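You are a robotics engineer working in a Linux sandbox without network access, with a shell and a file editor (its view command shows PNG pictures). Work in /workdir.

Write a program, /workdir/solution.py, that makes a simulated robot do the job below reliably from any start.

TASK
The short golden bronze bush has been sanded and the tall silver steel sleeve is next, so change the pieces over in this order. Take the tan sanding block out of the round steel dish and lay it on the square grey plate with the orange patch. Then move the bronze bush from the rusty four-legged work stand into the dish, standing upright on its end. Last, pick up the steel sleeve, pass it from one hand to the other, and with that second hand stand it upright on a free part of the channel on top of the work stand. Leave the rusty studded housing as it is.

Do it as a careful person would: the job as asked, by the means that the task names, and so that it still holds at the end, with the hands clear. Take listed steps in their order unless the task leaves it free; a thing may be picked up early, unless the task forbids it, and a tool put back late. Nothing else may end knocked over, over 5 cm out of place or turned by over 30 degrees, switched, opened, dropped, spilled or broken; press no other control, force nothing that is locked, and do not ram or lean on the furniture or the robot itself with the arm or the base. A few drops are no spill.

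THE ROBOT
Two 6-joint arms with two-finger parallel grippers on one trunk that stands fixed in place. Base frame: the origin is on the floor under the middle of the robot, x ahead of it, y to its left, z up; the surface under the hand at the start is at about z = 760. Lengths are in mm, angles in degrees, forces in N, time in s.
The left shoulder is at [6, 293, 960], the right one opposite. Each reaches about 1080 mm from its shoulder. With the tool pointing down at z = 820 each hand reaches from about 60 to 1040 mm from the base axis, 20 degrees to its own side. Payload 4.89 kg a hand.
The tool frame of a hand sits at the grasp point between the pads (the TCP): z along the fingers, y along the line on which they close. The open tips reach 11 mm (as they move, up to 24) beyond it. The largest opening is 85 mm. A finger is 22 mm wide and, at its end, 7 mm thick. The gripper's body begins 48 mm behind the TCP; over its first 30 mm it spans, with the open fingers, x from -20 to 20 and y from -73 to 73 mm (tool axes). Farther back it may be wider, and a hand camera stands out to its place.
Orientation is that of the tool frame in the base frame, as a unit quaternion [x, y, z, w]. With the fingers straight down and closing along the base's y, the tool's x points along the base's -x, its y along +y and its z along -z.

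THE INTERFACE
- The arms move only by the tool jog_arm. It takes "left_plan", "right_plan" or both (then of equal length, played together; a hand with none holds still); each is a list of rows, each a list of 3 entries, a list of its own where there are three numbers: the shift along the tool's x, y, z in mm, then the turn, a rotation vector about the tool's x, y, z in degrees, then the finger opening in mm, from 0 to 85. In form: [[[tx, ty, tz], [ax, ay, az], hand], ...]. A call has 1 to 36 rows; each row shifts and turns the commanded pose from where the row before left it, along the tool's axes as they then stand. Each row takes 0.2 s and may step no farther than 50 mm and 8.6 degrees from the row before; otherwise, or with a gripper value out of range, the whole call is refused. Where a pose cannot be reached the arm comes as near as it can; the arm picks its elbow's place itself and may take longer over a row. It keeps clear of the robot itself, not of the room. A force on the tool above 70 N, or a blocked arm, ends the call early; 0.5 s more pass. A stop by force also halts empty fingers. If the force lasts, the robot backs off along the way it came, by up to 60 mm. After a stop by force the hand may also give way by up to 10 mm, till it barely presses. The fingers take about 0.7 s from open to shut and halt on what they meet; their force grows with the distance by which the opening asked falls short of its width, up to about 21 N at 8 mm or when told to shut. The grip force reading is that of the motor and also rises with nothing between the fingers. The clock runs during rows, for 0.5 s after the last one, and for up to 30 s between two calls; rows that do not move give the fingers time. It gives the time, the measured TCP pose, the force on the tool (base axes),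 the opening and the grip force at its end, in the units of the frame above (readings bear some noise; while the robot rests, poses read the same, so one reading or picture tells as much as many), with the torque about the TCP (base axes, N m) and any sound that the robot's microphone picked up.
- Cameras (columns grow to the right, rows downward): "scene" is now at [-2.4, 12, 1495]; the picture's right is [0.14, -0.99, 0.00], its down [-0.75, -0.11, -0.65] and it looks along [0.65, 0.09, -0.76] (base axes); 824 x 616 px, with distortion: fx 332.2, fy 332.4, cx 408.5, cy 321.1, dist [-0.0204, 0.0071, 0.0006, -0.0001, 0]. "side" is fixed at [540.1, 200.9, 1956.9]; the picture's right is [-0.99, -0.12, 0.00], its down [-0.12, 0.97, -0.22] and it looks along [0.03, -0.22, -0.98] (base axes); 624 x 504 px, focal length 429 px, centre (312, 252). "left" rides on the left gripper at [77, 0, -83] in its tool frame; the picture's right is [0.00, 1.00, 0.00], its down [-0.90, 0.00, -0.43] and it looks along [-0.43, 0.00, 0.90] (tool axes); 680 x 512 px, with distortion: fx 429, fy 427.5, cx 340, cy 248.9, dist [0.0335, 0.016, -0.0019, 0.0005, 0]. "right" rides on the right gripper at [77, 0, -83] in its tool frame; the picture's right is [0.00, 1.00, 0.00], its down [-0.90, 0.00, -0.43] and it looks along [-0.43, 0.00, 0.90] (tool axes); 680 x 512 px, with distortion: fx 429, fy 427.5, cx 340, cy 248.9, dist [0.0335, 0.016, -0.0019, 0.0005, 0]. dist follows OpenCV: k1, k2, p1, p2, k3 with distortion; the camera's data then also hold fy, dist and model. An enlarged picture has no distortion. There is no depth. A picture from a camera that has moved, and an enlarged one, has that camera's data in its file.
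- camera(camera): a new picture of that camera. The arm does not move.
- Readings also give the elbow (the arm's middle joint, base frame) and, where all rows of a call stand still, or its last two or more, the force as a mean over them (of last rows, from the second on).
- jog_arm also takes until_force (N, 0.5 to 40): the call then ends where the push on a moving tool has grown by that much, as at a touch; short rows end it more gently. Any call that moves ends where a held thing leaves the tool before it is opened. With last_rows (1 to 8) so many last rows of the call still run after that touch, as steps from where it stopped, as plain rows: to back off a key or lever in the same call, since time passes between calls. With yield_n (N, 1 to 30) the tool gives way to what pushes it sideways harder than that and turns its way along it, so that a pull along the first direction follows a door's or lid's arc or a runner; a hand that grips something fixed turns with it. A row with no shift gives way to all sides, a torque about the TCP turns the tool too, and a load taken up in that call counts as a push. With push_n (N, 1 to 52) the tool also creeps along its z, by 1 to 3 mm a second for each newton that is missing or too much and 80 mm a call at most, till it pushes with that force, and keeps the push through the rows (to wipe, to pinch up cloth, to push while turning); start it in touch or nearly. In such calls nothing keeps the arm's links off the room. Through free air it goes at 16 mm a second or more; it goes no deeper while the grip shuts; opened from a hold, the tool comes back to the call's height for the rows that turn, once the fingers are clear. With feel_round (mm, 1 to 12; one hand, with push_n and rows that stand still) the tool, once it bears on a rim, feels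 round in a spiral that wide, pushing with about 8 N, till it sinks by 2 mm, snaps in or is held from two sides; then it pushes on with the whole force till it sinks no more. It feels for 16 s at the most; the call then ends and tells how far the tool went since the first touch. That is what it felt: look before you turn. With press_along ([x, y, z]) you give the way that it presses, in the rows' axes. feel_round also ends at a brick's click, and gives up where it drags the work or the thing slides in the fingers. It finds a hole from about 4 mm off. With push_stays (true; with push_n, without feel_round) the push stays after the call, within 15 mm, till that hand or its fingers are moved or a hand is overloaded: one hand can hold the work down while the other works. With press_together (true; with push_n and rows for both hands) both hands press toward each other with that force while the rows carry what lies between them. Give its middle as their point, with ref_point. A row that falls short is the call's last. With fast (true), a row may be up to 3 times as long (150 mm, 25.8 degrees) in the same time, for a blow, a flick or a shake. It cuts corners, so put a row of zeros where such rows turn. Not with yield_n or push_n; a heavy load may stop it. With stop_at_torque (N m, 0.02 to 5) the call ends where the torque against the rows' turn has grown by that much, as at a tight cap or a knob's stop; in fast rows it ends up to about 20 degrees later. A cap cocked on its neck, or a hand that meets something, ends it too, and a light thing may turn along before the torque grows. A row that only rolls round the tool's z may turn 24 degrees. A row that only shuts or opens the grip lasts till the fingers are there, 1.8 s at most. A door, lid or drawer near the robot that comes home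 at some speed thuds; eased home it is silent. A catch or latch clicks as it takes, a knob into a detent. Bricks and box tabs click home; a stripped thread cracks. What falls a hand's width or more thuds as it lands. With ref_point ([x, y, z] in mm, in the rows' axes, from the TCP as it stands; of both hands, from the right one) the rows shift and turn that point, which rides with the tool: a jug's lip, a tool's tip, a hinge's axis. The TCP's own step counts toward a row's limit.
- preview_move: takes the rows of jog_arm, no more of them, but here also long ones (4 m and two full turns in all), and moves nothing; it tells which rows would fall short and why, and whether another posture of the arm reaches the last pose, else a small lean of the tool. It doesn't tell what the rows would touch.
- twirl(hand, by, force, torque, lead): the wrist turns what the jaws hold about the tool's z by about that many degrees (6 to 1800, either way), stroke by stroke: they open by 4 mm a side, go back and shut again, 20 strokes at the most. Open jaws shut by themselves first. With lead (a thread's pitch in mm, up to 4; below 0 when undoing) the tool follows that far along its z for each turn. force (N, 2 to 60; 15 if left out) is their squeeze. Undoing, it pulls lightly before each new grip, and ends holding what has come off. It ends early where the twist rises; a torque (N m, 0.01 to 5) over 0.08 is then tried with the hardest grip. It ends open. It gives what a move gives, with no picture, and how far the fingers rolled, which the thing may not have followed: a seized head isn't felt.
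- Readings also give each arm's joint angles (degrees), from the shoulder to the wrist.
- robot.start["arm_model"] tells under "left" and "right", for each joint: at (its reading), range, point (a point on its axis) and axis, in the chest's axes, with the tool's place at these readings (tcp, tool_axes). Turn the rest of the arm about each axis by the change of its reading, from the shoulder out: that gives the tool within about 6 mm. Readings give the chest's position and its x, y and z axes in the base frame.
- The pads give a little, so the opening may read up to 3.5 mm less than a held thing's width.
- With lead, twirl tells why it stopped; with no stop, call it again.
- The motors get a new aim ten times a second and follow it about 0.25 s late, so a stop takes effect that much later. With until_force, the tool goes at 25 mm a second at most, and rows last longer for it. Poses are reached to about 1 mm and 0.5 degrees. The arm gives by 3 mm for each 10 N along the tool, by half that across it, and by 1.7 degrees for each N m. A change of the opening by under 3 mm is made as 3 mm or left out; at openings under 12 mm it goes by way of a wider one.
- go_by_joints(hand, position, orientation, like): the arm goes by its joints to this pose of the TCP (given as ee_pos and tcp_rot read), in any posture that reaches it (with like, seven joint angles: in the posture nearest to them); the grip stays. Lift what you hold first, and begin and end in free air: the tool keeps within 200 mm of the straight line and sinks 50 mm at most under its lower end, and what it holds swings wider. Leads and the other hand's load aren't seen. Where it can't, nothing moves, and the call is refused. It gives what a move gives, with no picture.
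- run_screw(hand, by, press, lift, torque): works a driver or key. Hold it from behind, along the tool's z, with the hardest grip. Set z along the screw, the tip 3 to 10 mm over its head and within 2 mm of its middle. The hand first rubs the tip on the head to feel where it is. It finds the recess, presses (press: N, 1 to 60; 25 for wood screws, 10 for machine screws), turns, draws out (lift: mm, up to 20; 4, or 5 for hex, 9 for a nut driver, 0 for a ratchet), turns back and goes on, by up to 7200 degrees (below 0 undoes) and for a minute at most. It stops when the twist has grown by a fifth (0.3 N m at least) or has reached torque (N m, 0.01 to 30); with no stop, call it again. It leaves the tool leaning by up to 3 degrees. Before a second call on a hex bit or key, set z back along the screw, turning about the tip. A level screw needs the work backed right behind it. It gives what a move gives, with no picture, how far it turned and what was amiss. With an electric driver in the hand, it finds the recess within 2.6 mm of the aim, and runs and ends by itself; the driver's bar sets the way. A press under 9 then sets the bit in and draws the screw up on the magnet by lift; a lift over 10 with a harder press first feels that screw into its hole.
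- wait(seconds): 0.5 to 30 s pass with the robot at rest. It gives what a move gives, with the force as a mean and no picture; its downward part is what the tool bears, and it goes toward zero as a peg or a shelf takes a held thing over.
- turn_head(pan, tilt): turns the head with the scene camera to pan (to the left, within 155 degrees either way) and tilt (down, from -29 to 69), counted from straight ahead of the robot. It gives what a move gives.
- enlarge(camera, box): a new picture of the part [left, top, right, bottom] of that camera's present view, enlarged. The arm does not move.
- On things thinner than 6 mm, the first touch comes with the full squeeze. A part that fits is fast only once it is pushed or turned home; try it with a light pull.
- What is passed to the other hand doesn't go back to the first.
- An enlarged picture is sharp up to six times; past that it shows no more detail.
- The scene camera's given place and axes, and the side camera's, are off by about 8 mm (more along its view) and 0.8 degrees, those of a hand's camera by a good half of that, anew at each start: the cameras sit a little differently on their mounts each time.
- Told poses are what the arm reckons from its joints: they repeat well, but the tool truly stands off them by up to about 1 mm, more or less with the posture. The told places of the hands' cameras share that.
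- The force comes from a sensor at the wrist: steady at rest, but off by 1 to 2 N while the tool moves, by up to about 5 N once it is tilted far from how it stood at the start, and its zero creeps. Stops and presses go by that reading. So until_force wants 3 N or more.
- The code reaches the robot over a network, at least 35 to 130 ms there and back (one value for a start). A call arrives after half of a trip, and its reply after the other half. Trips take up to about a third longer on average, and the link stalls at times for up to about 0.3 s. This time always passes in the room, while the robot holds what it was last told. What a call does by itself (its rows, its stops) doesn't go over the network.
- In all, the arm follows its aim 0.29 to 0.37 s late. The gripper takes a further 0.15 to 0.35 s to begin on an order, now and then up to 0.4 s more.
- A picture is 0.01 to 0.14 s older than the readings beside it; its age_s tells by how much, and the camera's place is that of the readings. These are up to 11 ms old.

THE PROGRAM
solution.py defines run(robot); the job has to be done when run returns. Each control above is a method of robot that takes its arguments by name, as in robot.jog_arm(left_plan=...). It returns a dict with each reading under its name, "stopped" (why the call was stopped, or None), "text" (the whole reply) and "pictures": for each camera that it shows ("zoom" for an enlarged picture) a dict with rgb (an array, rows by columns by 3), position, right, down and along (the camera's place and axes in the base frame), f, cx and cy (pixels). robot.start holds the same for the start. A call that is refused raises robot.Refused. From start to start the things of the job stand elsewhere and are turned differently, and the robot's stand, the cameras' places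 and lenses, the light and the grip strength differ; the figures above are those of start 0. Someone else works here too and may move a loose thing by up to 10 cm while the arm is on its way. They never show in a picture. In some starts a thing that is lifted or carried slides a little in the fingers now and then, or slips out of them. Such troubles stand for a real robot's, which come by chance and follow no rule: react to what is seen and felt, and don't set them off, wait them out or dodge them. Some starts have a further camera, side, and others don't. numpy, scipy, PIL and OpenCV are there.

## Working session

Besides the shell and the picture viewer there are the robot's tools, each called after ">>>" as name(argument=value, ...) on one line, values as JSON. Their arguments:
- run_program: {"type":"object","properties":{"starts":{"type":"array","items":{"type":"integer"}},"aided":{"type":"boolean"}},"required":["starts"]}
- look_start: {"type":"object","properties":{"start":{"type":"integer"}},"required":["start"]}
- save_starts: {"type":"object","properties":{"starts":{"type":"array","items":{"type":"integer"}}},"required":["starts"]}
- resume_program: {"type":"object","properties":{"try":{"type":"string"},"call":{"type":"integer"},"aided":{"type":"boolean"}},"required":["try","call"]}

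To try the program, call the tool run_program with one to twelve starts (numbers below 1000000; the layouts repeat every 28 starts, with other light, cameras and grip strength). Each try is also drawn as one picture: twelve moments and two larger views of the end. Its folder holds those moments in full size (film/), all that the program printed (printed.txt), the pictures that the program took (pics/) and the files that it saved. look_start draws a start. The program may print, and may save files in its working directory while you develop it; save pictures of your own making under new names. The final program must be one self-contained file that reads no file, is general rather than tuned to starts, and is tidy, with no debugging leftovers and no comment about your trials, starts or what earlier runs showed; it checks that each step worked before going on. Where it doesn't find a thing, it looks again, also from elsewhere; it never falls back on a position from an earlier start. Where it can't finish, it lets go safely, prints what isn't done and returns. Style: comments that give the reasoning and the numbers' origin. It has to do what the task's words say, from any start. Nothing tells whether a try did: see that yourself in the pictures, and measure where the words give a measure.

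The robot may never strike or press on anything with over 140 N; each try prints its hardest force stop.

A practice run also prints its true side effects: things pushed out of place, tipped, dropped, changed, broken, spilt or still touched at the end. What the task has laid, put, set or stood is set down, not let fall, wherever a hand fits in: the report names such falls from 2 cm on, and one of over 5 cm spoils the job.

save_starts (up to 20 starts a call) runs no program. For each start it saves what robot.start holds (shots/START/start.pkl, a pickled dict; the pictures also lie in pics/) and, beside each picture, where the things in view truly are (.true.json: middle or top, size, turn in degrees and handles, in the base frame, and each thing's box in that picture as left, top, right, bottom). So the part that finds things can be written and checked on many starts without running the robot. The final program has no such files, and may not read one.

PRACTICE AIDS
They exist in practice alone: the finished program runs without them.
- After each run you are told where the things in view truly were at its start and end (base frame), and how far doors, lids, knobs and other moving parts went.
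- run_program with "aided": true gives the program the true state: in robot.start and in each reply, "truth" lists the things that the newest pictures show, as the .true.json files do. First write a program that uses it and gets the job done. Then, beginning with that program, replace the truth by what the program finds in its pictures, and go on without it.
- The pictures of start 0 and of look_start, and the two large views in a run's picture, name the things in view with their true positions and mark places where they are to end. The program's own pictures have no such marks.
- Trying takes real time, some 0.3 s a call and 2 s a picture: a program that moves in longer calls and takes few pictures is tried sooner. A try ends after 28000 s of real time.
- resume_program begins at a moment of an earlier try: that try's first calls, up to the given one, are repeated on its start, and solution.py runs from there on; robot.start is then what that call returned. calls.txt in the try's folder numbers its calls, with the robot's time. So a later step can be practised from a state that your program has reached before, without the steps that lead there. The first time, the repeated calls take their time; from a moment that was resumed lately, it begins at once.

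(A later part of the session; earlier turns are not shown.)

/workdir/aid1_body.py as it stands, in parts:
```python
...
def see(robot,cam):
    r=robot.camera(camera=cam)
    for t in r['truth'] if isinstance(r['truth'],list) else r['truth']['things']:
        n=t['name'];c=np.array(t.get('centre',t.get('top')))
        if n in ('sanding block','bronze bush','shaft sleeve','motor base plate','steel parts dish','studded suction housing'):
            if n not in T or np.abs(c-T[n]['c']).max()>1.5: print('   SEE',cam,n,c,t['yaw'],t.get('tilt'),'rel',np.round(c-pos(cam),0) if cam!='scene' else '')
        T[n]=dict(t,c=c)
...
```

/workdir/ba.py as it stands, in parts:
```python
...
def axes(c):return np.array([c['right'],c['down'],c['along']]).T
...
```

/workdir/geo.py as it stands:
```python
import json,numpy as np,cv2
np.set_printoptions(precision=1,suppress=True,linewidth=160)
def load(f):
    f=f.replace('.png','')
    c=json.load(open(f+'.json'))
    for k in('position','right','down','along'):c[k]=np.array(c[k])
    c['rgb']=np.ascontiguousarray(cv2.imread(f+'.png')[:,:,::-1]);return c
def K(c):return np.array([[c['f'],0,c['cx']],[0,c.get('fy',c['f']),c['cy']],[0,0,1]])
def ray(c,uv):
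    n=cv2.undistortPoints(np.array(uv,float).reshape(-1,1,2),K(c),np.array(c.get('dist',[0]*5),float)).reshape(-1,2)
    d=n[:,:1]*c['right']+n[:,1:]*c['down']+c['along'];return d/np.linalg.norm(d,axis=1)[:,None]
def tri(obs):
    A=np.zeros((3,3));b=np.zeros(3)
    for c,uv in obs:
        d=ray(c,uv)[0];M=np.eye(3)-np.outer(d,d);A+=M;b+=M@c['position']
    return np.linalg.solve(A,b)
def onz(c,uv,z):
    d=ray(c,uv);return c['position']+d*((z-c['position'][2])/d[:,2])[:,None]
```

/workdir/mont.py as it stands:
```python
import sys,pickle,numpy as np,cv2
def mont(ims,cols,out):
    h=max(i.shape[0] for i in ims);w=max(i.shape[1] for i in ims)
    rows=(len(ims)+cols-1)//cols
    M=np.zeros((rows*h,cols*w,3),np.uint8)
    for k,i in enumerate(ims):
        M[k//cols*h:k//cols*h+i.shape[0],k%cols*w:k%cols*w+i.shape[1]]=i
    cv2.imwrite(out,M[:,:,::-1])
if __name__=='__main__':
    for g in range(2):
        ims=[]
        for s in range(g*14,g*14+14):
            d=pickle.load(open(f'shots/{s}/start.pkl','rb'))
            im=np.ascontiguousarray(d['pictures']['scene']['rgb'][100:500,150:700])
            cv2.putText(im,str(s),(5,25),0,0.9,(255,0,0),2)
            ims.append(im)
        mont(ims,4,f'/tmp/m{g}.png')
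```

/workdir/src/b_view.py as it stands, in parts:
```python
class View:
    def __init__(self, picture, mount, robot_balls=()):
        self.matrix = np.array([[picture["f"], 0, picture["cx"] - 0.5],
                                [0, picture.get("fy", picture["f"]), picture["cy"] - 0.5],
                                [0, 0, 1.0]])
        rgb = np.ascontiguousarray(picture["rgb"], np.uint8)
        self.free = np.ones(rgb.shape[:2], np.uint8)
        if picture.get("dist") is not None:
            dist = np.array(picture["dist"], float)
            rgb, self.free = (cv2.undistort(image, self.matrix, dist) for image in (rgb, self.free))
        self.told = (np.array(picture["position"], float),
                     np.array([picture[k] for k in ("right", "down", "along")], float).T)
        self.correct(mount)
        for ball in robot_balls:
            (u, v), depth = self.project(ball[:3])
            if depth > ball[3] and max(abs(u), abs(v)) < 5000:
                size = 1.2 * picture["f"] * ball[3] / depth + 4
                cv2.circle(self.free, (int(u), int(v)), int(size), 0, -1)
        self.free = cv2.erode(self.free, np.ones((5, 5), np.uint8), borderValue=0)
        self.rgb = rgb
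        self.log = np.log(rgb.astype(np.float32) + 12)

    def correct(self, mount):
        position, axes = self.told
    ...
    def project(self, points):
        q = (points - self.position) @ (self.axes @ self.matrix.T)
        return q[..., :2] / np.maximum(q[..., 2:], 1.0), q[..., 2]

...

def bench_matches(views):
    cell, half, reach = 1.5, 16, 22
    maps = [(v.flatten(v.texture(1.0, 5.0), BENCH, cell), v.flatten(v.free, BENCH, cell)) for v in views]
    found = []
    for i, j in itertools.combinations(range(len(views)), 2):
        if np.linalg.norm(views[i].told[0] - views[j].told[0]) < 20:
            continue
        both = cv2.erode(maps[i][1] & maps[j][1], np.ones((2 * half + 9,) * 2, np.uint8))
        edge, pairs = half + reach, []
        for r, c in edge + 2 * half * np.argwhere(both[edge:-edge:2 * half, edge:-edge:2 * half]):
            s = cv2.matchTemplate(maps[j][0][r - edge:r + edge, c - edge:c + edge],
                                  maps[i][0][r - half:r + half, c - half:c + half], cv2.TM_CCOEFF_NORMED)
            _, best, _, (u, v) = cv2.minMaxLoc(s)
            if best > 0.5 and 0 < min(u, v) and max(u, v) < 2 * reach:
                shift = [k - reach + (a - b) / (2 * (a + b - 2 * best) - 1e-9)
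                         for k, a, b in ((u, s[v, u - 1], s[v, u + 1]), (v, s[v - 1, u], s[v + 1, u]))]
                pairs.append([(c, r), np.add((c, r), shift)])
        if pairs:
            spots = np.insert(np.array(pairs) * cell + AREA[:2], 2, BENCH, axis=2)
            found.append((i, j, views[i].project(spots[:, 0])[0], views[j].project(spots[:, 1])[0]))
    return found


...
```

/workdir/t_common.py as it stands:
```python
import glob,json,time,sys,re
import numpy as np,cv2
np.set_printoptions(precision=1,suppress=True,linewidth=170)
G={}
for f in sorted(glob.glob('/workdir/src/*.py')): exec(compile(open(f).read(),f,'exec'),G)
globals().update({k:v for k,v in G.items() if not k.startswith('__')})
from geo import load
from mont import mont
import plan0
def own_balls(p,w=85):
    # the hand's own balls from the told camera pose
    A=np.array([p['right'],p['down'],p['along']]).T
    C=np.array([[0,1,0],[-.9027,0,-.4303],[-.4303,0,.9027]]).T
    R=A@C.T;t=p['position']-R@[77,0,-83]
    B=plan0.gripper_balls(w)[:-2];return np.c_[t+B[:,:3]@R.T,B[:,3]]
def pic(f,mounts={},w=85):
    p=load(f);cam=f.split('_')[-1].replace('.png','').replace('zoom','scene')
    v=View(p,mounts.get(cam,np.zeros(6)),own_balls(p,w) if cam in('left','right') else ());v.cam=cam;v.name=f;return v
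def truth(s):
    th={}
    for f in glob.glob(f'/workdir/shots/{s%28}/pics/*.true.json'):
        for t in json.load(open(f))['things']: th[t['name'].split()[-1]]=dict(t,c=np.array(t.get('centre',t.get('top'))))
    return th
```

View /workdir/pics/m1.png

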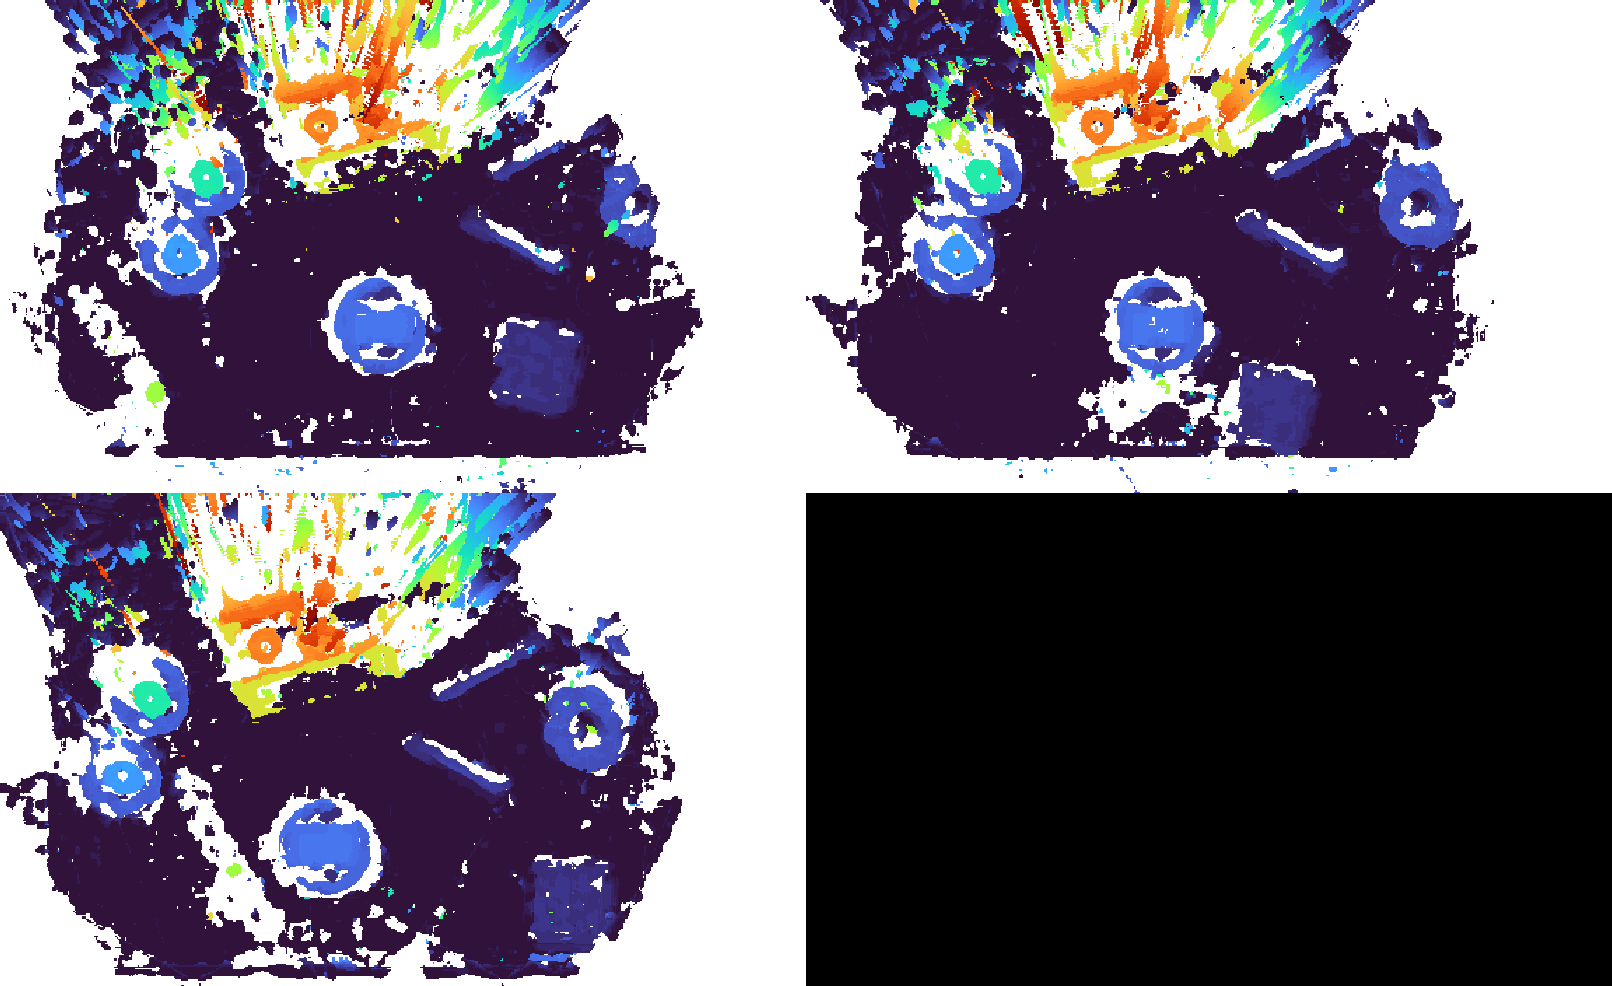

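```bash
cd /workdir && python - <<'E'
s=open('src/b_view.py').read()
s=s.replace('''        self.log = np.log(rgb.astype(np.float32) + 12)
''','''        self.log = np.log(rgb.astype(np.float32) + 12)
        self.edge_maps = {}
''')
s=s.replace('''

def bench_matches''','''
    def edges(self, level):
        if level not in self.edge_maps:
            image, free = self.log, self.free.astype(np.float32)
            for _ in range(level):
                image, free = cv2.pyrDown(image), cv2.pyrDown(free)
            image = cv2.GaussianBlur(image, (0, 0), 0.7)
            gx, gy = (cv2.Sobel(image, -1, k, 1 - k, scale=1 / 8) for k in (1, 0))
            xx, xy, yy = ((a * b).mean(axis=2) for a, b in ((gx, gx), (gx, gy), (gy, gy)))
            norm = free / (cv2.dilate(xx + yy, np.ones((3, 3))) + 0.025 ** 2)
            doubled = cv2.GaussianBlur(np.dstack([(xx - yy) * norm, 2 * xy * norm]), (0, 0), 0.8)
            self.edge_maps[level] = np.dstack([1.4 * doubled, free])
        return self.edge_maps[level]

    def support(self, points, steps, shifts, grain):
        pixels, depth = self.project(points + shifts[:, None])
        along = self.project(points + steps)[0] - self.project(points)[0]
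        length = np.linalg.norm(along, axis=1)
        angle = 2 * np.arctan2(along[:, 0], -along[:, 1])
        distance = np.linalg.norm(points[0] - self.position)
        level = int(np.clip(np.ceil(np.log2(grain * self.matrix[0, 0] / distance / 2.8)), 0, 3))
        pixels = np.where(depth[..., None] > 30, pixels / 2 ** level, -9).astype(np.float32)
        found = cv2.remap(self.edges(level), pixels, None, cv2.INTER_LINEAR)
        weight = length / (length.sum() + 1e-9)
        return (found[..., 0] @ (weight * np.cos(angle)) + found[..., 1] @ (weight * np.sin(angle)),
                found[..., 2] @ weight)


def bench_matches''')
open('src/b_view.py','w').write(s)
E
cat > src/c_shapes.py <<'E'


def line(a, b, n):
    a, b = np.array(a, float), np.array(b, float)
    return np.c_[a + np.outer((np.arange(n) + 0.5) / n, b - a), np.tile((b - a) / n, (n, 1))]


def arc(radius, z, n, middle=0.0, half=np.pi, centre=(0, 0)):
    angle = middle + half * ((2 * np.arange(n) + 1) / n - 1)
    c, s, step = np.cos(angle), np.sin(angle), 2 * half * radius / n
    return np.c_[centre[0] + radius * c, centre[1] + radius * s, np.full(n, z), -step * s, step * c, np.zeros(n)]


class Tube:
    def __init__(self, name, radius, bore, length):
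        self.name, self.radius, self.bore, self.length = name, radius, bore, length

    def outline(self, eye):
        end = np.copysign(self.length / 2, eye[2])
        facing = np.arctan2(eye[1], eye[0])
        half = np.arccos(min(1, self.radius / max(np.hypot(eye[0], eye[1]), 1)))
        parts = [arc(self.radius, -end, 8, facing, half)]
        if abs(eye[2]) > self.length / 2:
            parts += [arc(self.radius, end, 20), arc(self.bore, end, 16)]
        else:
            parts += [arc(self.radius, end, 8, facing, half)]
        for angle in (facing - half, facing + half):
            side = self.radius * np.cos(angle), self.radius * np.sin(angle)
            parts.append(line((*side, -end), (*side, end), int(self.length / 10) + 2))
        return np.vstack(parts)


class Slab:
    def __init__(self, name, size, corner, marks=()):
        self.name, self.half, self.corner, self.marks = name, np.array(size) / 2, corner, list(marks)

    def outline(self, eye):
        parts = list(self.marks)
        for k, sign in itertools.product((0, 1), (-1, 1)):
            for z in (1, -1) if sign * eye[k] > self.half[k] else (1,):
                ends = np.tile(self.half * (1, 1, z), (2, 1))
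                ends[:, k] *= sign
                ends[:, 1 - k] = (self.half[1 - k] - self.corner) * np.array([-1, 1])
                parts.append(line(*ends, 10))
        return np.vstack(parts)


class Wire:
    def __init__(self, name, parts):
        self.name, self.parts = name, np.vstack(parts)

    def outline(self, eye):
        return self.parts


BUSH = Tube("bronze bush", 24.5, 20.0, 50.0)
SLEEVE = Tube("steel sleeve", 20.0, 10.0, 170.0)
BLOCK = Slab("sanding block", (110, 62, 30), 4)
PLATE = Slab("grey plate", (136, 136, 14), 12)
DISH = Wire("steel dish", [arc(73, 28, 48)])


class Thing:
    def __init__(self, shape, centre, axes, score=0.0):
        self.shape, self.centre, self.axes, self.score = shape, np.array(centre, float), axes, score

    def local(self, points):
        return (points - self.centre) @ self.axes

    def outline(self, view):
        parts = self.shape.outline(self.local(view.position))
        return self.centre + parts[:, :3] @ self.axes.T, parts[:, 3:] @ self.axes.T

    def support(self, views, grain, shifts=np.zeros((1, 3))):
        found, seen = np.sum([view.support(*self.outline(view), shifts, grain) for view in views], axis=0)
        return found / np.maximum(seen + 0.1, 0.7)


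def turned(yaw, pitch=0.0):
    return Rotation.from_euler("ZY", [yaw, pitch], degrees=True).as_matrix()


def search(views, seeds, reach, step, keep=4):
    ticks = np.arange(-reach + step / 2, reach, step)
    shifts = np.array([(x, y, 0) for x in ticks for y in ticks])
    hits = []
    for seed in seeds:
        score = seed.support(views, step, shifts)
        hits.append(Thing(seed.shape, seed.centre + shifts[score.argmax()], seed.axes, score.max()))
    best = []
    for hit in sorted(hits, key=lambda h: -h.score):
        if all(np.linalg.norm(hit.centre - b.centre) > 12 or np.abs(hit.axes - b.axes).max() > 0.4 for b in best):
            best.append(hit)
            if len(best) == keep:
                break
    return best


def fit(views, thing, free, grains=(3.0, 0.8)):
    picks = ["xyzabc".index(k) for k in free]

    def moved(x):
        change = np.zeros(6)
        change[picks] = x
        return Thing(thing.shape, thing.centre + change[:3],
                     Rotation.from_rotvec(change[3:], degrees=True).as_matrix() @ thing.axes)

    x = np.zeros(len(picks))
    for grain in grains:
        x = minimize(lambda x: -moved(x).support(views, grain)[0], x, method="Nelder-Mead",
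                     options=dict(initial_simplex=x + grain * np.vstack([np.eye(len(x)), -np.ones(len(x)) / len(x)]),
                                  xatol=grain / 8, fatol=1, maxfev=50 * len(x))).x
    best = moved(x)
    best.score = best.support(views, 1.5)[0]
    return best
E
cat >> t_common.py <<'E'
def draw(v,things,col=(0,255,0),crop=None,size=320):
    im=v.rgb.copy();im[v.free==0]//=2;sc=1
    if crop is not None:
        (u,w),d=v.project(np.array(crop[0],float));h=crop[1]*v.matrix[0,0]/max(d,1);sc=size/2/h
        im=cv2.warpAffine(im,np.array([[sc,0,size/2-sc*u],[0,sc,size/2-sc*w]]),(size,size),flags=cv2.INTER_CUBIC);o=np.array([size/2-sc*u,size/2-sc*w])
    else:o=0
    for t in things:
        p,s=t.outline(v)
        for a,b in zip(v.project(p-.3*s)[0]*sc+o,v.project(p+.3*s)[0]*sc+o):
            if np.abs([a,b]).max()<1e4: cv2.line(im,tuple((a*8).astype(int)),tuple((b*8).astype(int)),col,1,cv2.LINE_AA,3)
    return im
def tiles(x0,y0,x1,y1,z,r): return [(x,y,z) for x in np.arange(x0+r,x1+r,2*r) for y in np.arange(y0+r,y1+r,2*r)]
E
cat > t_find.py <<'E'
from t_common import *
import pickle
M=pickle.load(open('mounts.pkl','rb'));ims=[]
for s in(0,3,8,11,23):
    fs=[f for f in sorted(glob.glob(f'runs/010_start{s}/pics/*.png')) if '000_' not in f and 'scene' not in f]
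    V=[pic(f,M[s]) for f in fs];T=truth(s)
    for shape,key,z,yaws,free in[(DISH,'dish',774,[0],'xy'),(PLATE,'plate',767,range(0,90,6),'xyc'),(BLOCK,'block',793,range(0,180,9),'xyzc'),(SLEEVE,'sleeve',845,[0],'xyz'),(BUSH,'bush',990,[0],'xyz')]:
        t=time.time()
        W=V[3:4] if len(yaws)>1 else V
        c=search(W,[Thing(shape,p,turned(y)) for p in tiles(330,-560,1050,560,z,60) for y in yaws],60,4,3);t1=time.time()-t
        f=[fit(V,h,free) for h in c];b=max(f,key=lambda h:h.score)
        print(s,key,f'{t1:.1f} {time.time()-t-t1:.1f}s',[round(h.score,2) for h in c],[round(h.score,2) for h in f],b.centre-T[key]['c'],round((np.degrees(np.arctan2(b.axes[1,0],b.axes[0,0]))-T[key]['yaw']+45)%90-45,1) if len(yaws)>1 else '')
        if s==8:
            vs=sorted(V,key=lambda v:-v.support(*b.outline(v),np.zeros((1,3)),2)[1][0])[:4]
            ims+=[draw(v,[b],crop=(b.centre,110 if key!='bush' else 60)) for v in vs]
mont(ims,4,'pics/m1.png')
E
python t_find.py
```

```text
0 dish 1.8 0.1s [np.float64(0.66), np.float64(0.46), np.float64(0.45)] [np.float64(0.61), np.float64(0.41), np.float64(0.39)] [-2.1 -1.2  0. ] 
0 plate 2.4 0.4s [np.float64(0.49), np.float64(0.47), np.float64(0.45)] [np.float64(0.1), np.float64(0.64), np.float64(0.34)] [0.5 0.2 0. ] -0.2
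0 block 3.6 0.8s [np.float64(0.52), np.float64(0.49), np.float64(0.44)] [np.float64(0.68), np.float64(0.29), np.float64(0.29)] [ 0.7  0.  -2.4] -0.1
0 sleeve 2.6 0.5s [np.float64(0.59), np.float64(0.23), np.float64(0.22)] [np.float64(0.67), np.float64(0.23), np.float64(0.23)] [ 0.1 -1.7 -0.9] 
0 bush 2.0 0.5s [np.float64(0.58), np.float64(0.27), np.float64(0.25)] [np.float64(0.56), np.float64(0.22), np.float64(0.26)] [ 0.8 -0.3 -1.8] 
3 dish 1.8 0.1s [np.float64(0.7), np.float64(0.46), np.float64(0.43)] [np.float64(0.61), np.float64(0.36), np.float64(0.4)] [-3.2 -1.1  0. ] 
3 plate 2.6 0.5s [np.float64(0.7), np.float64(0.47), np.float64(0.43)] [np.float64(0.68), np.float64(0.11), np.float64(0.31)] [-0.7  1.4  0. ] 0.2
3 block 4.1 0.9s [np.float64(0.71), np.float64(0.53), np.float64(0.46)] [np.float64(0.78), np.float64(0.36), np.float64(0.41)] [-0.2  0.3 -2.4] -0.3
3 sleeve 2.6 0.5s [np.float64(0.66), np.float64(0.21), np.float64(0.19)] [np.float64(0.72), np.float64(0.23), np.float64(0.2)] [-0.2 -0.5 -0.4] 
3 bush 2.1 0.6s [np.float64(0.61), np.float64(0.32), np.float64(0.25)] [np.float64(0.57), np.float64(0.25), np.float64(0.26)] [ 0.8 -0.9 -0.3] 
8 dish 2.0 0.1s [np.float64(0.62), np.float64(0.49), np.float64(0.47)] [np.float64(0.6), np.float64(0.4), np.float64(0.38)] [-2.3 -1.1  0. ] 
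8 plate 2.9 0.5s [np.float64(0.58), np.float64(0.44), np.float64(0.41)] [np.float64(0.62), np.float64(0.35), np.float64(0.28)] [-0.4 -0.2  0. ] -0.1
8 block 4.0 1.0s [np.float64(0.47), np.float64(0.46), np.float64(0.45)] [np.float64(0.37), np.float64(0.23), np.float64(0.24)] [ 83.9 337.6 -13.2] 14.4
8 sleeve 2.8 0.5s [np.float64(0.48), np.float64(0.2), np.float64(0.19)] [np.float64(0.59), np.float64(0.24), np.float64(0.21)] [-0.3 -0.   0.4] 
8 bush 2.0 0.7s [np.float64(0.54), np.float64(0.22), np.float64(0.2)] [np.float64(0.58), np.float64(0.18), np.float64(0.2)] [0.2 1.1 1. ] 
11 dish 1.9 0.1s [np.float64(0.66), np.float64(0.49), np.float64(0.49)] [np.float64(0.61), np.float64(0.37), np.float64(0.4)] [-0.4 -3.5  0. ] 
11 plate 2.9 0.5s [np.float64(0.65), np.float64(0.59), np.float64(0.47)] [np.float64(0.66), np.float64(0.66), np.float64(0.33)] [-1.1  0.1  0. ] 0.3
11 block 3.8 0.7s [np.float64(0.67), np.float64(0.46), np.float64(0.44)] [np.float64(0.7), np.float64(0.11), np.float64(0.26)] [ 0.8 -0.6 -2.1] -0.2
11 sleeve 2.6 0.6s [np.float64(0.63), np.float64(0.21), np.float64(0.21)] [np.float64(0.62), np.float64(0.21), np.float64(0.13)] [ 0.3 -1.3 -0.5] 
11 bush 2.0 0.7s [np.float64(0.55), np.float64(0.27), np.float64(0.24)] [np.float64(0.61), np.float64(0.22), np.float64(0.19)] [ 0.3 -1.1  0.3] 
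23 dish 1.8 0.1s [np.float64(0.64), np.float64(0.46), np.float64(0.45)] [np.float64(0.61), np.float64(0.36), np.float64(0.39)] [-2.6 -0.2  0. ] 
23 plate 2.9 0.4s [np.float64(0.59), np.float64(0.46), np.float64(0.45)] [np.float64(0.65), np.float64(0.15), np.float64(0.32)] [-1.  -1.5  0. ] -0.3
23 block 3.7 0.7s [np.float64(0.7), np.float64(0.47), np.float64(0.47)] [np.float64(0.77), np.float64(0.36), np.float64(0.31)] [ 0.8 -0.5 -1.9] -0.3
23 sleeve 2.6 0.5s [np.float64(0.45), np.float64(0.19), np.float64(0.19)] [np.float64(0.53), np.float64(0.2), np.float64(0.19)] [ 1.1 -1.3  0.4] 
23 bush 1.9 0.5s [np.float64(0.5), np.float64(0.25), np.float64(0.24)] [np.float64(0.54), np.float64(0.28), np.float64(0.2)] [-0.3  0.7  1.5] 
```

View /workdir/pics/m1.png

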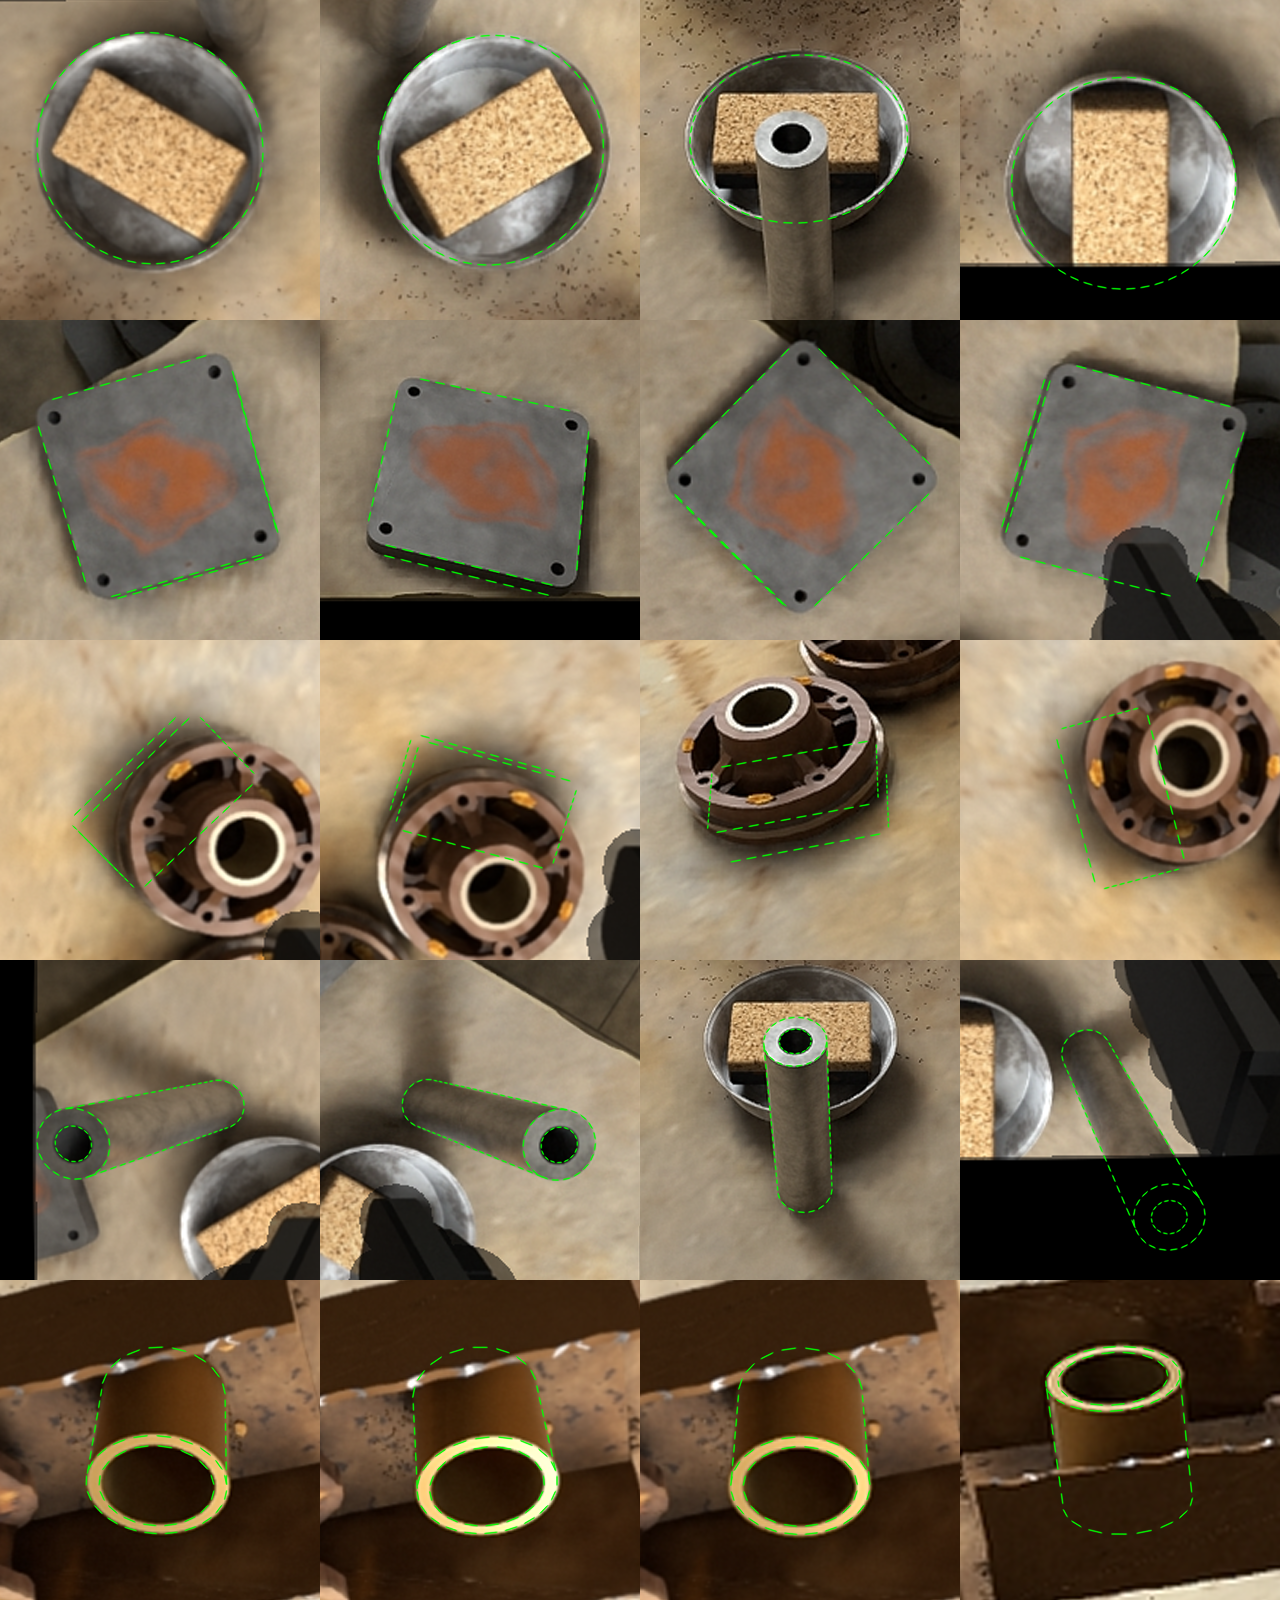

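```bash
cd /workdir && cat > t_col.py <<'E'
from t_common import *
import pickle
M=pickle.load(open('mounts.pkl','rb'))
R={}
def samp(v,P):
    uv,d=v.project(P);ok=(uv>3).all(1)&(uv<np.array(v.rgb.shape[1::-1])-3).all(1)&(d>0)
    uv=uv[ok].round().astype(int);uv=uv[v.free[uv[:,1],uv[:,0]]>0]
    if len(uv)<len(P)*.8:return None
    L=cv2.GaussianBlur(v.log,(0,0),1)[uv[:,1],uv[:,0]];return np.median(np.c_[L[:,0]-L[:,2],L[:,0]-L[:,1],L[:,1]],0)
def collect(v,T):
    def add(k,P):
        r=samp(v,np.array(P,float))
        if r is not None:R.setdefault(k,[]).append(r)
    for k,(r,z0,z1) in dict(bush=(24.5,12,22),sleeve=(20,-60,60)).items():
        if k not in T:continue
        c=T[k];f=np.arctan2(*(v.position-c)[1::-1])
        add(k+' side',[c+[r*np.cos(f+a),r*np.sin(f+a),z] for a in(-.7,0,.7) for z in np.linspace(z0,z1,3)])
    if 'bush' in T:add('bush rim',T['bush']+arc(22.2,25,12)[:,:3]);add('bush bore',T['bush']+arc(8,25,12)[:,:3])
    if 'sleeve' in T:add('sleeve rim',T['sleeve']+arc(15,85,12)[:,:3]);add('sleeve bore',T['sleeve']+arc(3,85,12)[:,:3])
    if 'block' in T:add('block',T['block']+arc(20,15,12)[:,:3])
    if 'plate' in T:add('plate',T['plate']+arc(60,7,12)[:,:3]);add('patch',T['plate']+arc(15,7,12)[:,:3])
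    if 'dish' in T:add('dish',T['dish']+arc(62,20,12)[:,:3]);add('bench',T['dish']+arc(140,-14,22)[:,:3])
    R.setdefault('median',[]).append(np.median(np.dstack([v.log[...,0]-v.log[...,2],v.log[...,0]-v.log[...,1],v.log[...,1]])[v.free>0],0))
for s in M:
    T={k:t['c'] for k,t in truth(s).items()}
    for f in sorted(glob.glob(f'runs/010_start{s}/pics/*.png')):
        if '000_' not in f:collect(pic(f,M[s]),T)
def show():
    for k,r in R.items():
        q=np.percentile(r,[3,25,50,75,97],axis=0).T.round(2);print(f'{k:12s}',len(r),*[str(x.tolist()) for x in q])
show();R.clear()
for s in range(28):
    v=pic(f'shots/{s}/pics/000_scene.png') if glob.glob(f'shots/{s}/pics/000_scene.png') else pic(glob.glob(f'shots/{s}/pics/*scene.png')[0])
    T={};t=truth(s)
    for k,sh,dz in(('sleeve',SLEEVE,0),('block',BLOCK,0),('plate',PLATE,0),('dish',DISH,0)):
        if k in t:
            h=fit([v],search([v],[Thing(sh,t[k]['c'],turned(t[k]['yaw']))],36,3,1)[0],'xy')
            if h.score>.45:T[k]=h.centre
    collect(v,T)
print();show()
E
python t_col.py
```

```text
block        30 [0.18, 0.51, 0.57, 0.59, 0.61] [0.07, 0.19, 0.22, 0.23, 0.24] [5.04, 5.18, 5.24, 5.31, 5.45]
plate        25 [0.04, 0.08, 0.13, 0.15, 0.2] [0.01, 0.03, 0.07, 0.08, 0.12] [4.37, 4.62, 4.77, 4.84, 4.92]
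patch        25 [0.67, 0.77, 0.85, 0.92, 0.95] [0.4, 0.45, 0.48, 0.51, 0.54] [4.31, 4.52, 4.63, 4.71, 4.82]
dish         29 [0.12, 0.15, 0.24, 0.29, 0.32] [0.05, 0.07, 0.12, 0.15, 0.17] [4.1, 4.31, 4.45, 4.57, 4.89]
bench        30 [0.31, 0.33, 0.37, 0.39, 0.43] [0.11, 0.13, 0.15, 0.16, 0.2] [4.93, 5.04, 5.11, 5.17, 5.35]
median       55 [0.29, 0.35, 0.39, 0.43, 0.5] [0.11, 0.13, 0.16, 0.19, 0.21] [4.74, 4.9, 5.0, 5.13, 5.24]
bush side    25 [1.05, 1.19, 1.28, 1.31, 1.36] [0.38, 0.45, 0.47, 0.49, 0.51] [3.76, 3.9, 3.97, 4.03, 4.4]
sleeve side  23 [0.24, 0.32, 0.36, 0.41, 0.54] [0.1, 0.12, 0.15, 0.18, 0.27] [4.29, 4.44, 4.64, 4.75, 4.96]
bush rim     25 [0.46, 0.55, 0.65, 0.69, 0.82] [0.09, 0.17, 0.21, 0.23, 0.3] [4.48, 4.7, 5.14, 5.21, 5.39]
bush bore    25 [0.94, 1.02, 1.11, 1.15, 1.25] [0.35, 0.42, 0.45, 0.46, 0.5] [3.33, 3.42, 3.47, 3.51, 3.62]
sleeve rim   21 [-0.03, 0.0, 0.07, 0.12, 0.18] [-0.02, -0.0, 0.03, 0.05, 0.08] [4.45, 4.92, 5.34, 5.55, 5.58]
sleeve bore  21 [-0.02, 0.04, 0.08, 0.13, 0.26] [-0.02, 0.01, 0.04, 0.08, 0.13] [2.79, 3.26, 3.66, 3.97, 4.6]

sleeve side  26 [0.28, 0.32, 0.35, 0.39, 0.46] [0.1, 0.13, 0.15, 0.17, 0.19] [4.47, 4.6, 4.68, 4.77, 4.86]
sleeve rim   26 [-0.02, 0.0, 0.01, 0.02, 0.06] [-0.02, -0.0, 0.0, 0.0, 0.03] [5.4, 5.51, 5.55, 5.57, 5.58]
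sleeve bore  26 [-0.07, -0.03, 0.0, 0.04, 0.16] [-0.05, -0.01, -0.0, 0.02, 0.12] [3.63, 4.13, 4.47, 4.58, 4.78]
block        28 [0.37, 0.5, 0.53, 0.56, 0.6] [0.12, 0.18, 0.2, 0.22, 0.23] [5.16, 5.25, 5.29, 5.34, 5.4]
plate        28 [0.04, 0.07, 0.1, 0.14, 0.18] [0.01, 0.04, 0.05, 0.07, 0.1] [4.63, 4.75, 4.84, 4.91, 4.99]
patch        28 [0.62, 0.69, 0.77, 0.8, 0.89] [0.39, 0.42, 0.45, 0.46, 0.51] [4.53, 4.61, 4.71, 4.76, 4.84]
dish         28 [0.13, 0.19, 0.23, 0.29, 0.36] [0.06, 0.1, 0.12, 0.14, 0.18] [4.38, 4.5, 4.57, 4.67, 4.8]
bench        28 [0.28, 0.33, 0.34, 0.37, 0.42] [0.1, 0.13, 0.14, 0.15, 0.18] [5.05, 5.13, 5.16, 5.24, 5.28]
median       28 [0.27, 0.3, 0.33, 0.38, 0.44] [0.1, 0.12, 0.14, 0.17, 0.19] [4.63, 4.73, 4.82, 4.89, 4.97]
```

```bash
cd /workdir && python - <<'E'
s=open('src/b_view.py').read()
s=s.replace('''np.dstack([1.4 * doubled, free])''','''np.dstack([1.4 * doubled, free, image[..., 0] - image[..., 2]])''')
a=s.index('    def support');b=s.index('def bench_matches')
s=s[:a]+'''    def support(self, thing, shifts, grain):
        eye = thing.local(self.position)
        outline, skin = thing.shape.outline(eye), thing.shape.skin(eye)
        n = len(outline)
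        points = thing.placed(np.vstack([outline[:, :3], skin[:, :3]]))
        pixels, depth = self.project(points + shifts[:, None])
        size = np.array(self.free.shape[::-1])
        if not ((depth > 30) & (np.abs(pixels - size / 2) < size / 2).all(axis=2)).any():
            return np.zeros((4, len(shifts)))
        along = self.project(thing.placed(outline[:, :3] + outline[:, 3:]))[0] - self.project(points[:n])[0]
        weight = np.linalg.norm(along, axis=1)
        weight /= weight.sum() + 1e-9
        normal = 2 * np.arctan2(along[:, 0], -along[:, 1])
        level = int(np.clip(np.ceil(np.log2(grain * self.matrix[0, 0] / np.linalg.norm(eye) / 2.8)), 0, 3))
        pixels = np.where(depth[..., None] > 30, pixels / 2 ** level, -9).astype(np.float32)
        a, b, seen, warmth = cv2.split(cv2.remap(self.edges(level), pixels, None, cv2.INTER_LINEAR))
        off = np.maximum(skin[:, 3] - warmth[:, n:], warmth[:, n:] - skin[:, 4])
        return np.array([a[:, :n] @ (weight * np.cos(normal)) + b[:, :n] @ (weight * np.sin(normal)),
                         seen[:, :n] @ weight,
                         (np.clip(1 - off / 0.1, 0, 1) * seen[:, n:]).mean(axis=1),
                         seen[:, n:].mean(axis=1)])


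'''+s[b:]
open('src/b_view.py','w').write(s)
s=open('src/c_shapes.py').read()
a=s.index('class Tube');b=s.index('def turned')
s=s[:a]+'''def painted(parts, warmth):
    return np.c_[parts[:, :3], np.tile(warmth, (len(parts), 1))]


class Tube:
    def __init__(self, name, radius, bore, length, side, rim):
        self.name, self.radius, self.bore, self.length = name, radius, bore, length
        self.side, self.rim = side, rim

    def outline(self, eye):
        end = np.copysign(self.length / 2, eye[2])
        facing = np.arctan2(eye[1], eye[0])
        half = np.arccos(min(1, self.radius / max(np.hypot(eye[0], eye[1]), 1)))
        parts = [arc(self.radius, -end, 8, facing, half)]
        if abs(eye[2]) > self.length / 2:
            parts += [arc(self.radius, end, 20), arc(self.bore, end, 16)]
        else:
            parts += [arc(self.radius, end, 8, facing, half)]
        for angle in (facing - half, facing + half):
            side = self.radius * np.cos(angle), self.radius * np.sin(angle)
            parts.append(line((*side, -end), (*side, end), int(self.length / 10) + 2))
        return np.vstack(parts)

    def skin(self, eye):
        end, facing = np.copysign(self.length / 2, eye[2]), np.arctan2(eye[1], eye[0])
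        parts = [painted(arc(self.radius, k * end, 3, facing, 1.2), self.side) for k in (-0.6, 0, 0.6)]
        if abs(eye[2]) > self.length / 2 + 0.3 * np.hypot(eye[0], eye[1]):
            parts.append(painted(arc((self.radius + self.bore) / 2, end, 8), self.rim))
        return np.vstack(parts)


class Wire:
    def __init__(self, name, edges, colours):
        self.name, self.edges, self.colours = name, np.vstack(edges), np.vstack(colours)

    def outline(self, eye):
        return self.edges

    def skin(self, eye):
        return self.colours


def rectangle(x, y, z, corner=0):
    return np.vstack([line((s * x, corner - y, z), (s * x, y - corner, z), 10) for s in (-1, 1)]
                     + [line((corner - x, s * y, z), (x - corner, s * y, z), 10) for s in (-1, 1)])


BUSH = Tube("bronze bush", 24.5, 20.0, 50.0, side=(0.7, 1.7), rim=(0.45, 1.6))
SLEEVE = Tube("steel sleeve", 20.0, 10.0, 170.0, side=(-0.2, 0.5), rim=(-0.2, 0.35))
BLOCK = Wire("sanding block", [rectangle(54.5, 30.5, 14, 4)], [painted(rectangle(42, 20, 15)[::3], (0.45, 0.75))])
PLATE = Wire("grey plate", [rectangle(68, 68, 7, 12)] + [arc(4.5, 7, 8, centre=c) for c in itertools.product((-55, 55), repeat=2)],
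             [painted(arc(60, 7, 12), (-0.2, 0.24)), painted(arc(15, 7, 6), (0.55, 1.2))])
DISH = Wire("steel dish", [arc(75, 28, 48)], [painted(arc(62, 22, 16), (-0.2, 0.36))])
STAND = Wire("work stand",
             [line((-118, -140, -5), (-118, 140, -5), 20), line((-118, 140, -5), (152, 140, -5), 20), line((-118, -140, -5), (-50, -140, -5), 6),
              line((-88, -110, -5), (-88, 110, -5), 16),
              line((-48, -126, 43), (-48, 129, 43), 20), line((-55, -126, -5), (-55, 129, -5), 20), line((62, 20, 58), (62, 129, 58), 10),
              line((-55, 129, -5), (-48, 129, 43), 5), line((-55, -126, -5), (-48, -126, 43), 5), line((52, 129, 0), (62, 129, 58), 5),
              line((-118, 140, -5), (-118, 140, -205), 14), line((-118, -140, -5), (-118, -140, -205), 14)],
             [painted(line((-52, -110, 20), (-52, 110, 20), 8), (0.55, 1.6)), painted(line((-103, -120, -5), (-103, 120, -5), 8), (0.55, 1.6))])


class Thing:
    def __init__(self, shape, centre, axes, score=0.0):
        self.shape, self.centre, self.axes, self.score = shape, np.array(centre, float), axes, score

    def local(self, points):
        return (points - self.centre) @ self.axes

    def placed(self, points):
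        return self.centre + points @ self.axes.T

    def support(self, views, grain, shifts=np.zeros((1, 3)), doubt=0.1):
        edge, seen, colour, skin = np.sum([view.support(self, shifts, grain) for view in views], axis=0)
        return edge / np.maximum(seen + doubt, 0.7) * (0.25 + 0.75 * (colour + 0.05) / (skin + 0.05))


'''+s[b:]
s=s.replace("seed.support(views, step, shifts)","seed.support(views, step, shifts, doubt=0.5)")
open('src/c_shapes.py','w').write(s)
s=open('t_common.py').read()
s=s.replace("p,s=t.outline(v)","q=t.shape.outline(t.local(v.position));p,s=t.placed(q[:,:3]),q[:,3:]@t.axes.T")
open('t_common.py','w').write(s)
E
cat > t_stand.py <<'E'
from t_common import *
import pickle
M=pickle.load(open('mounts.pkl','rb'));ims=[]
for s,ns in((0,('013_zoom','023_left','027_left')),(23,('020_left','025_left','005_right'))):
    T=truth(s);st=Thing(STAND,T['channel']['c'],turned(15))
    for n in ns:
        v=pic(f'runs/010_start{s}/pics/{n}.png',M[s]);ims.append(draw(v,[st],crop=(st.centre+[-40,0,-30 if 'zoom' in n else 0],200),size=680))
mont(ims,3,'pics/m1.png')
for f in glob.glob('runs/005_start25/pics/*true*')+glob.glob('shots/*/pics/*true.json'):
    for t in json.load(open(f))['things']:
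        if 'housing' in t['name']:print(f,t);break
E
python t_stand.py | head -5
```

```text
(no output)
```

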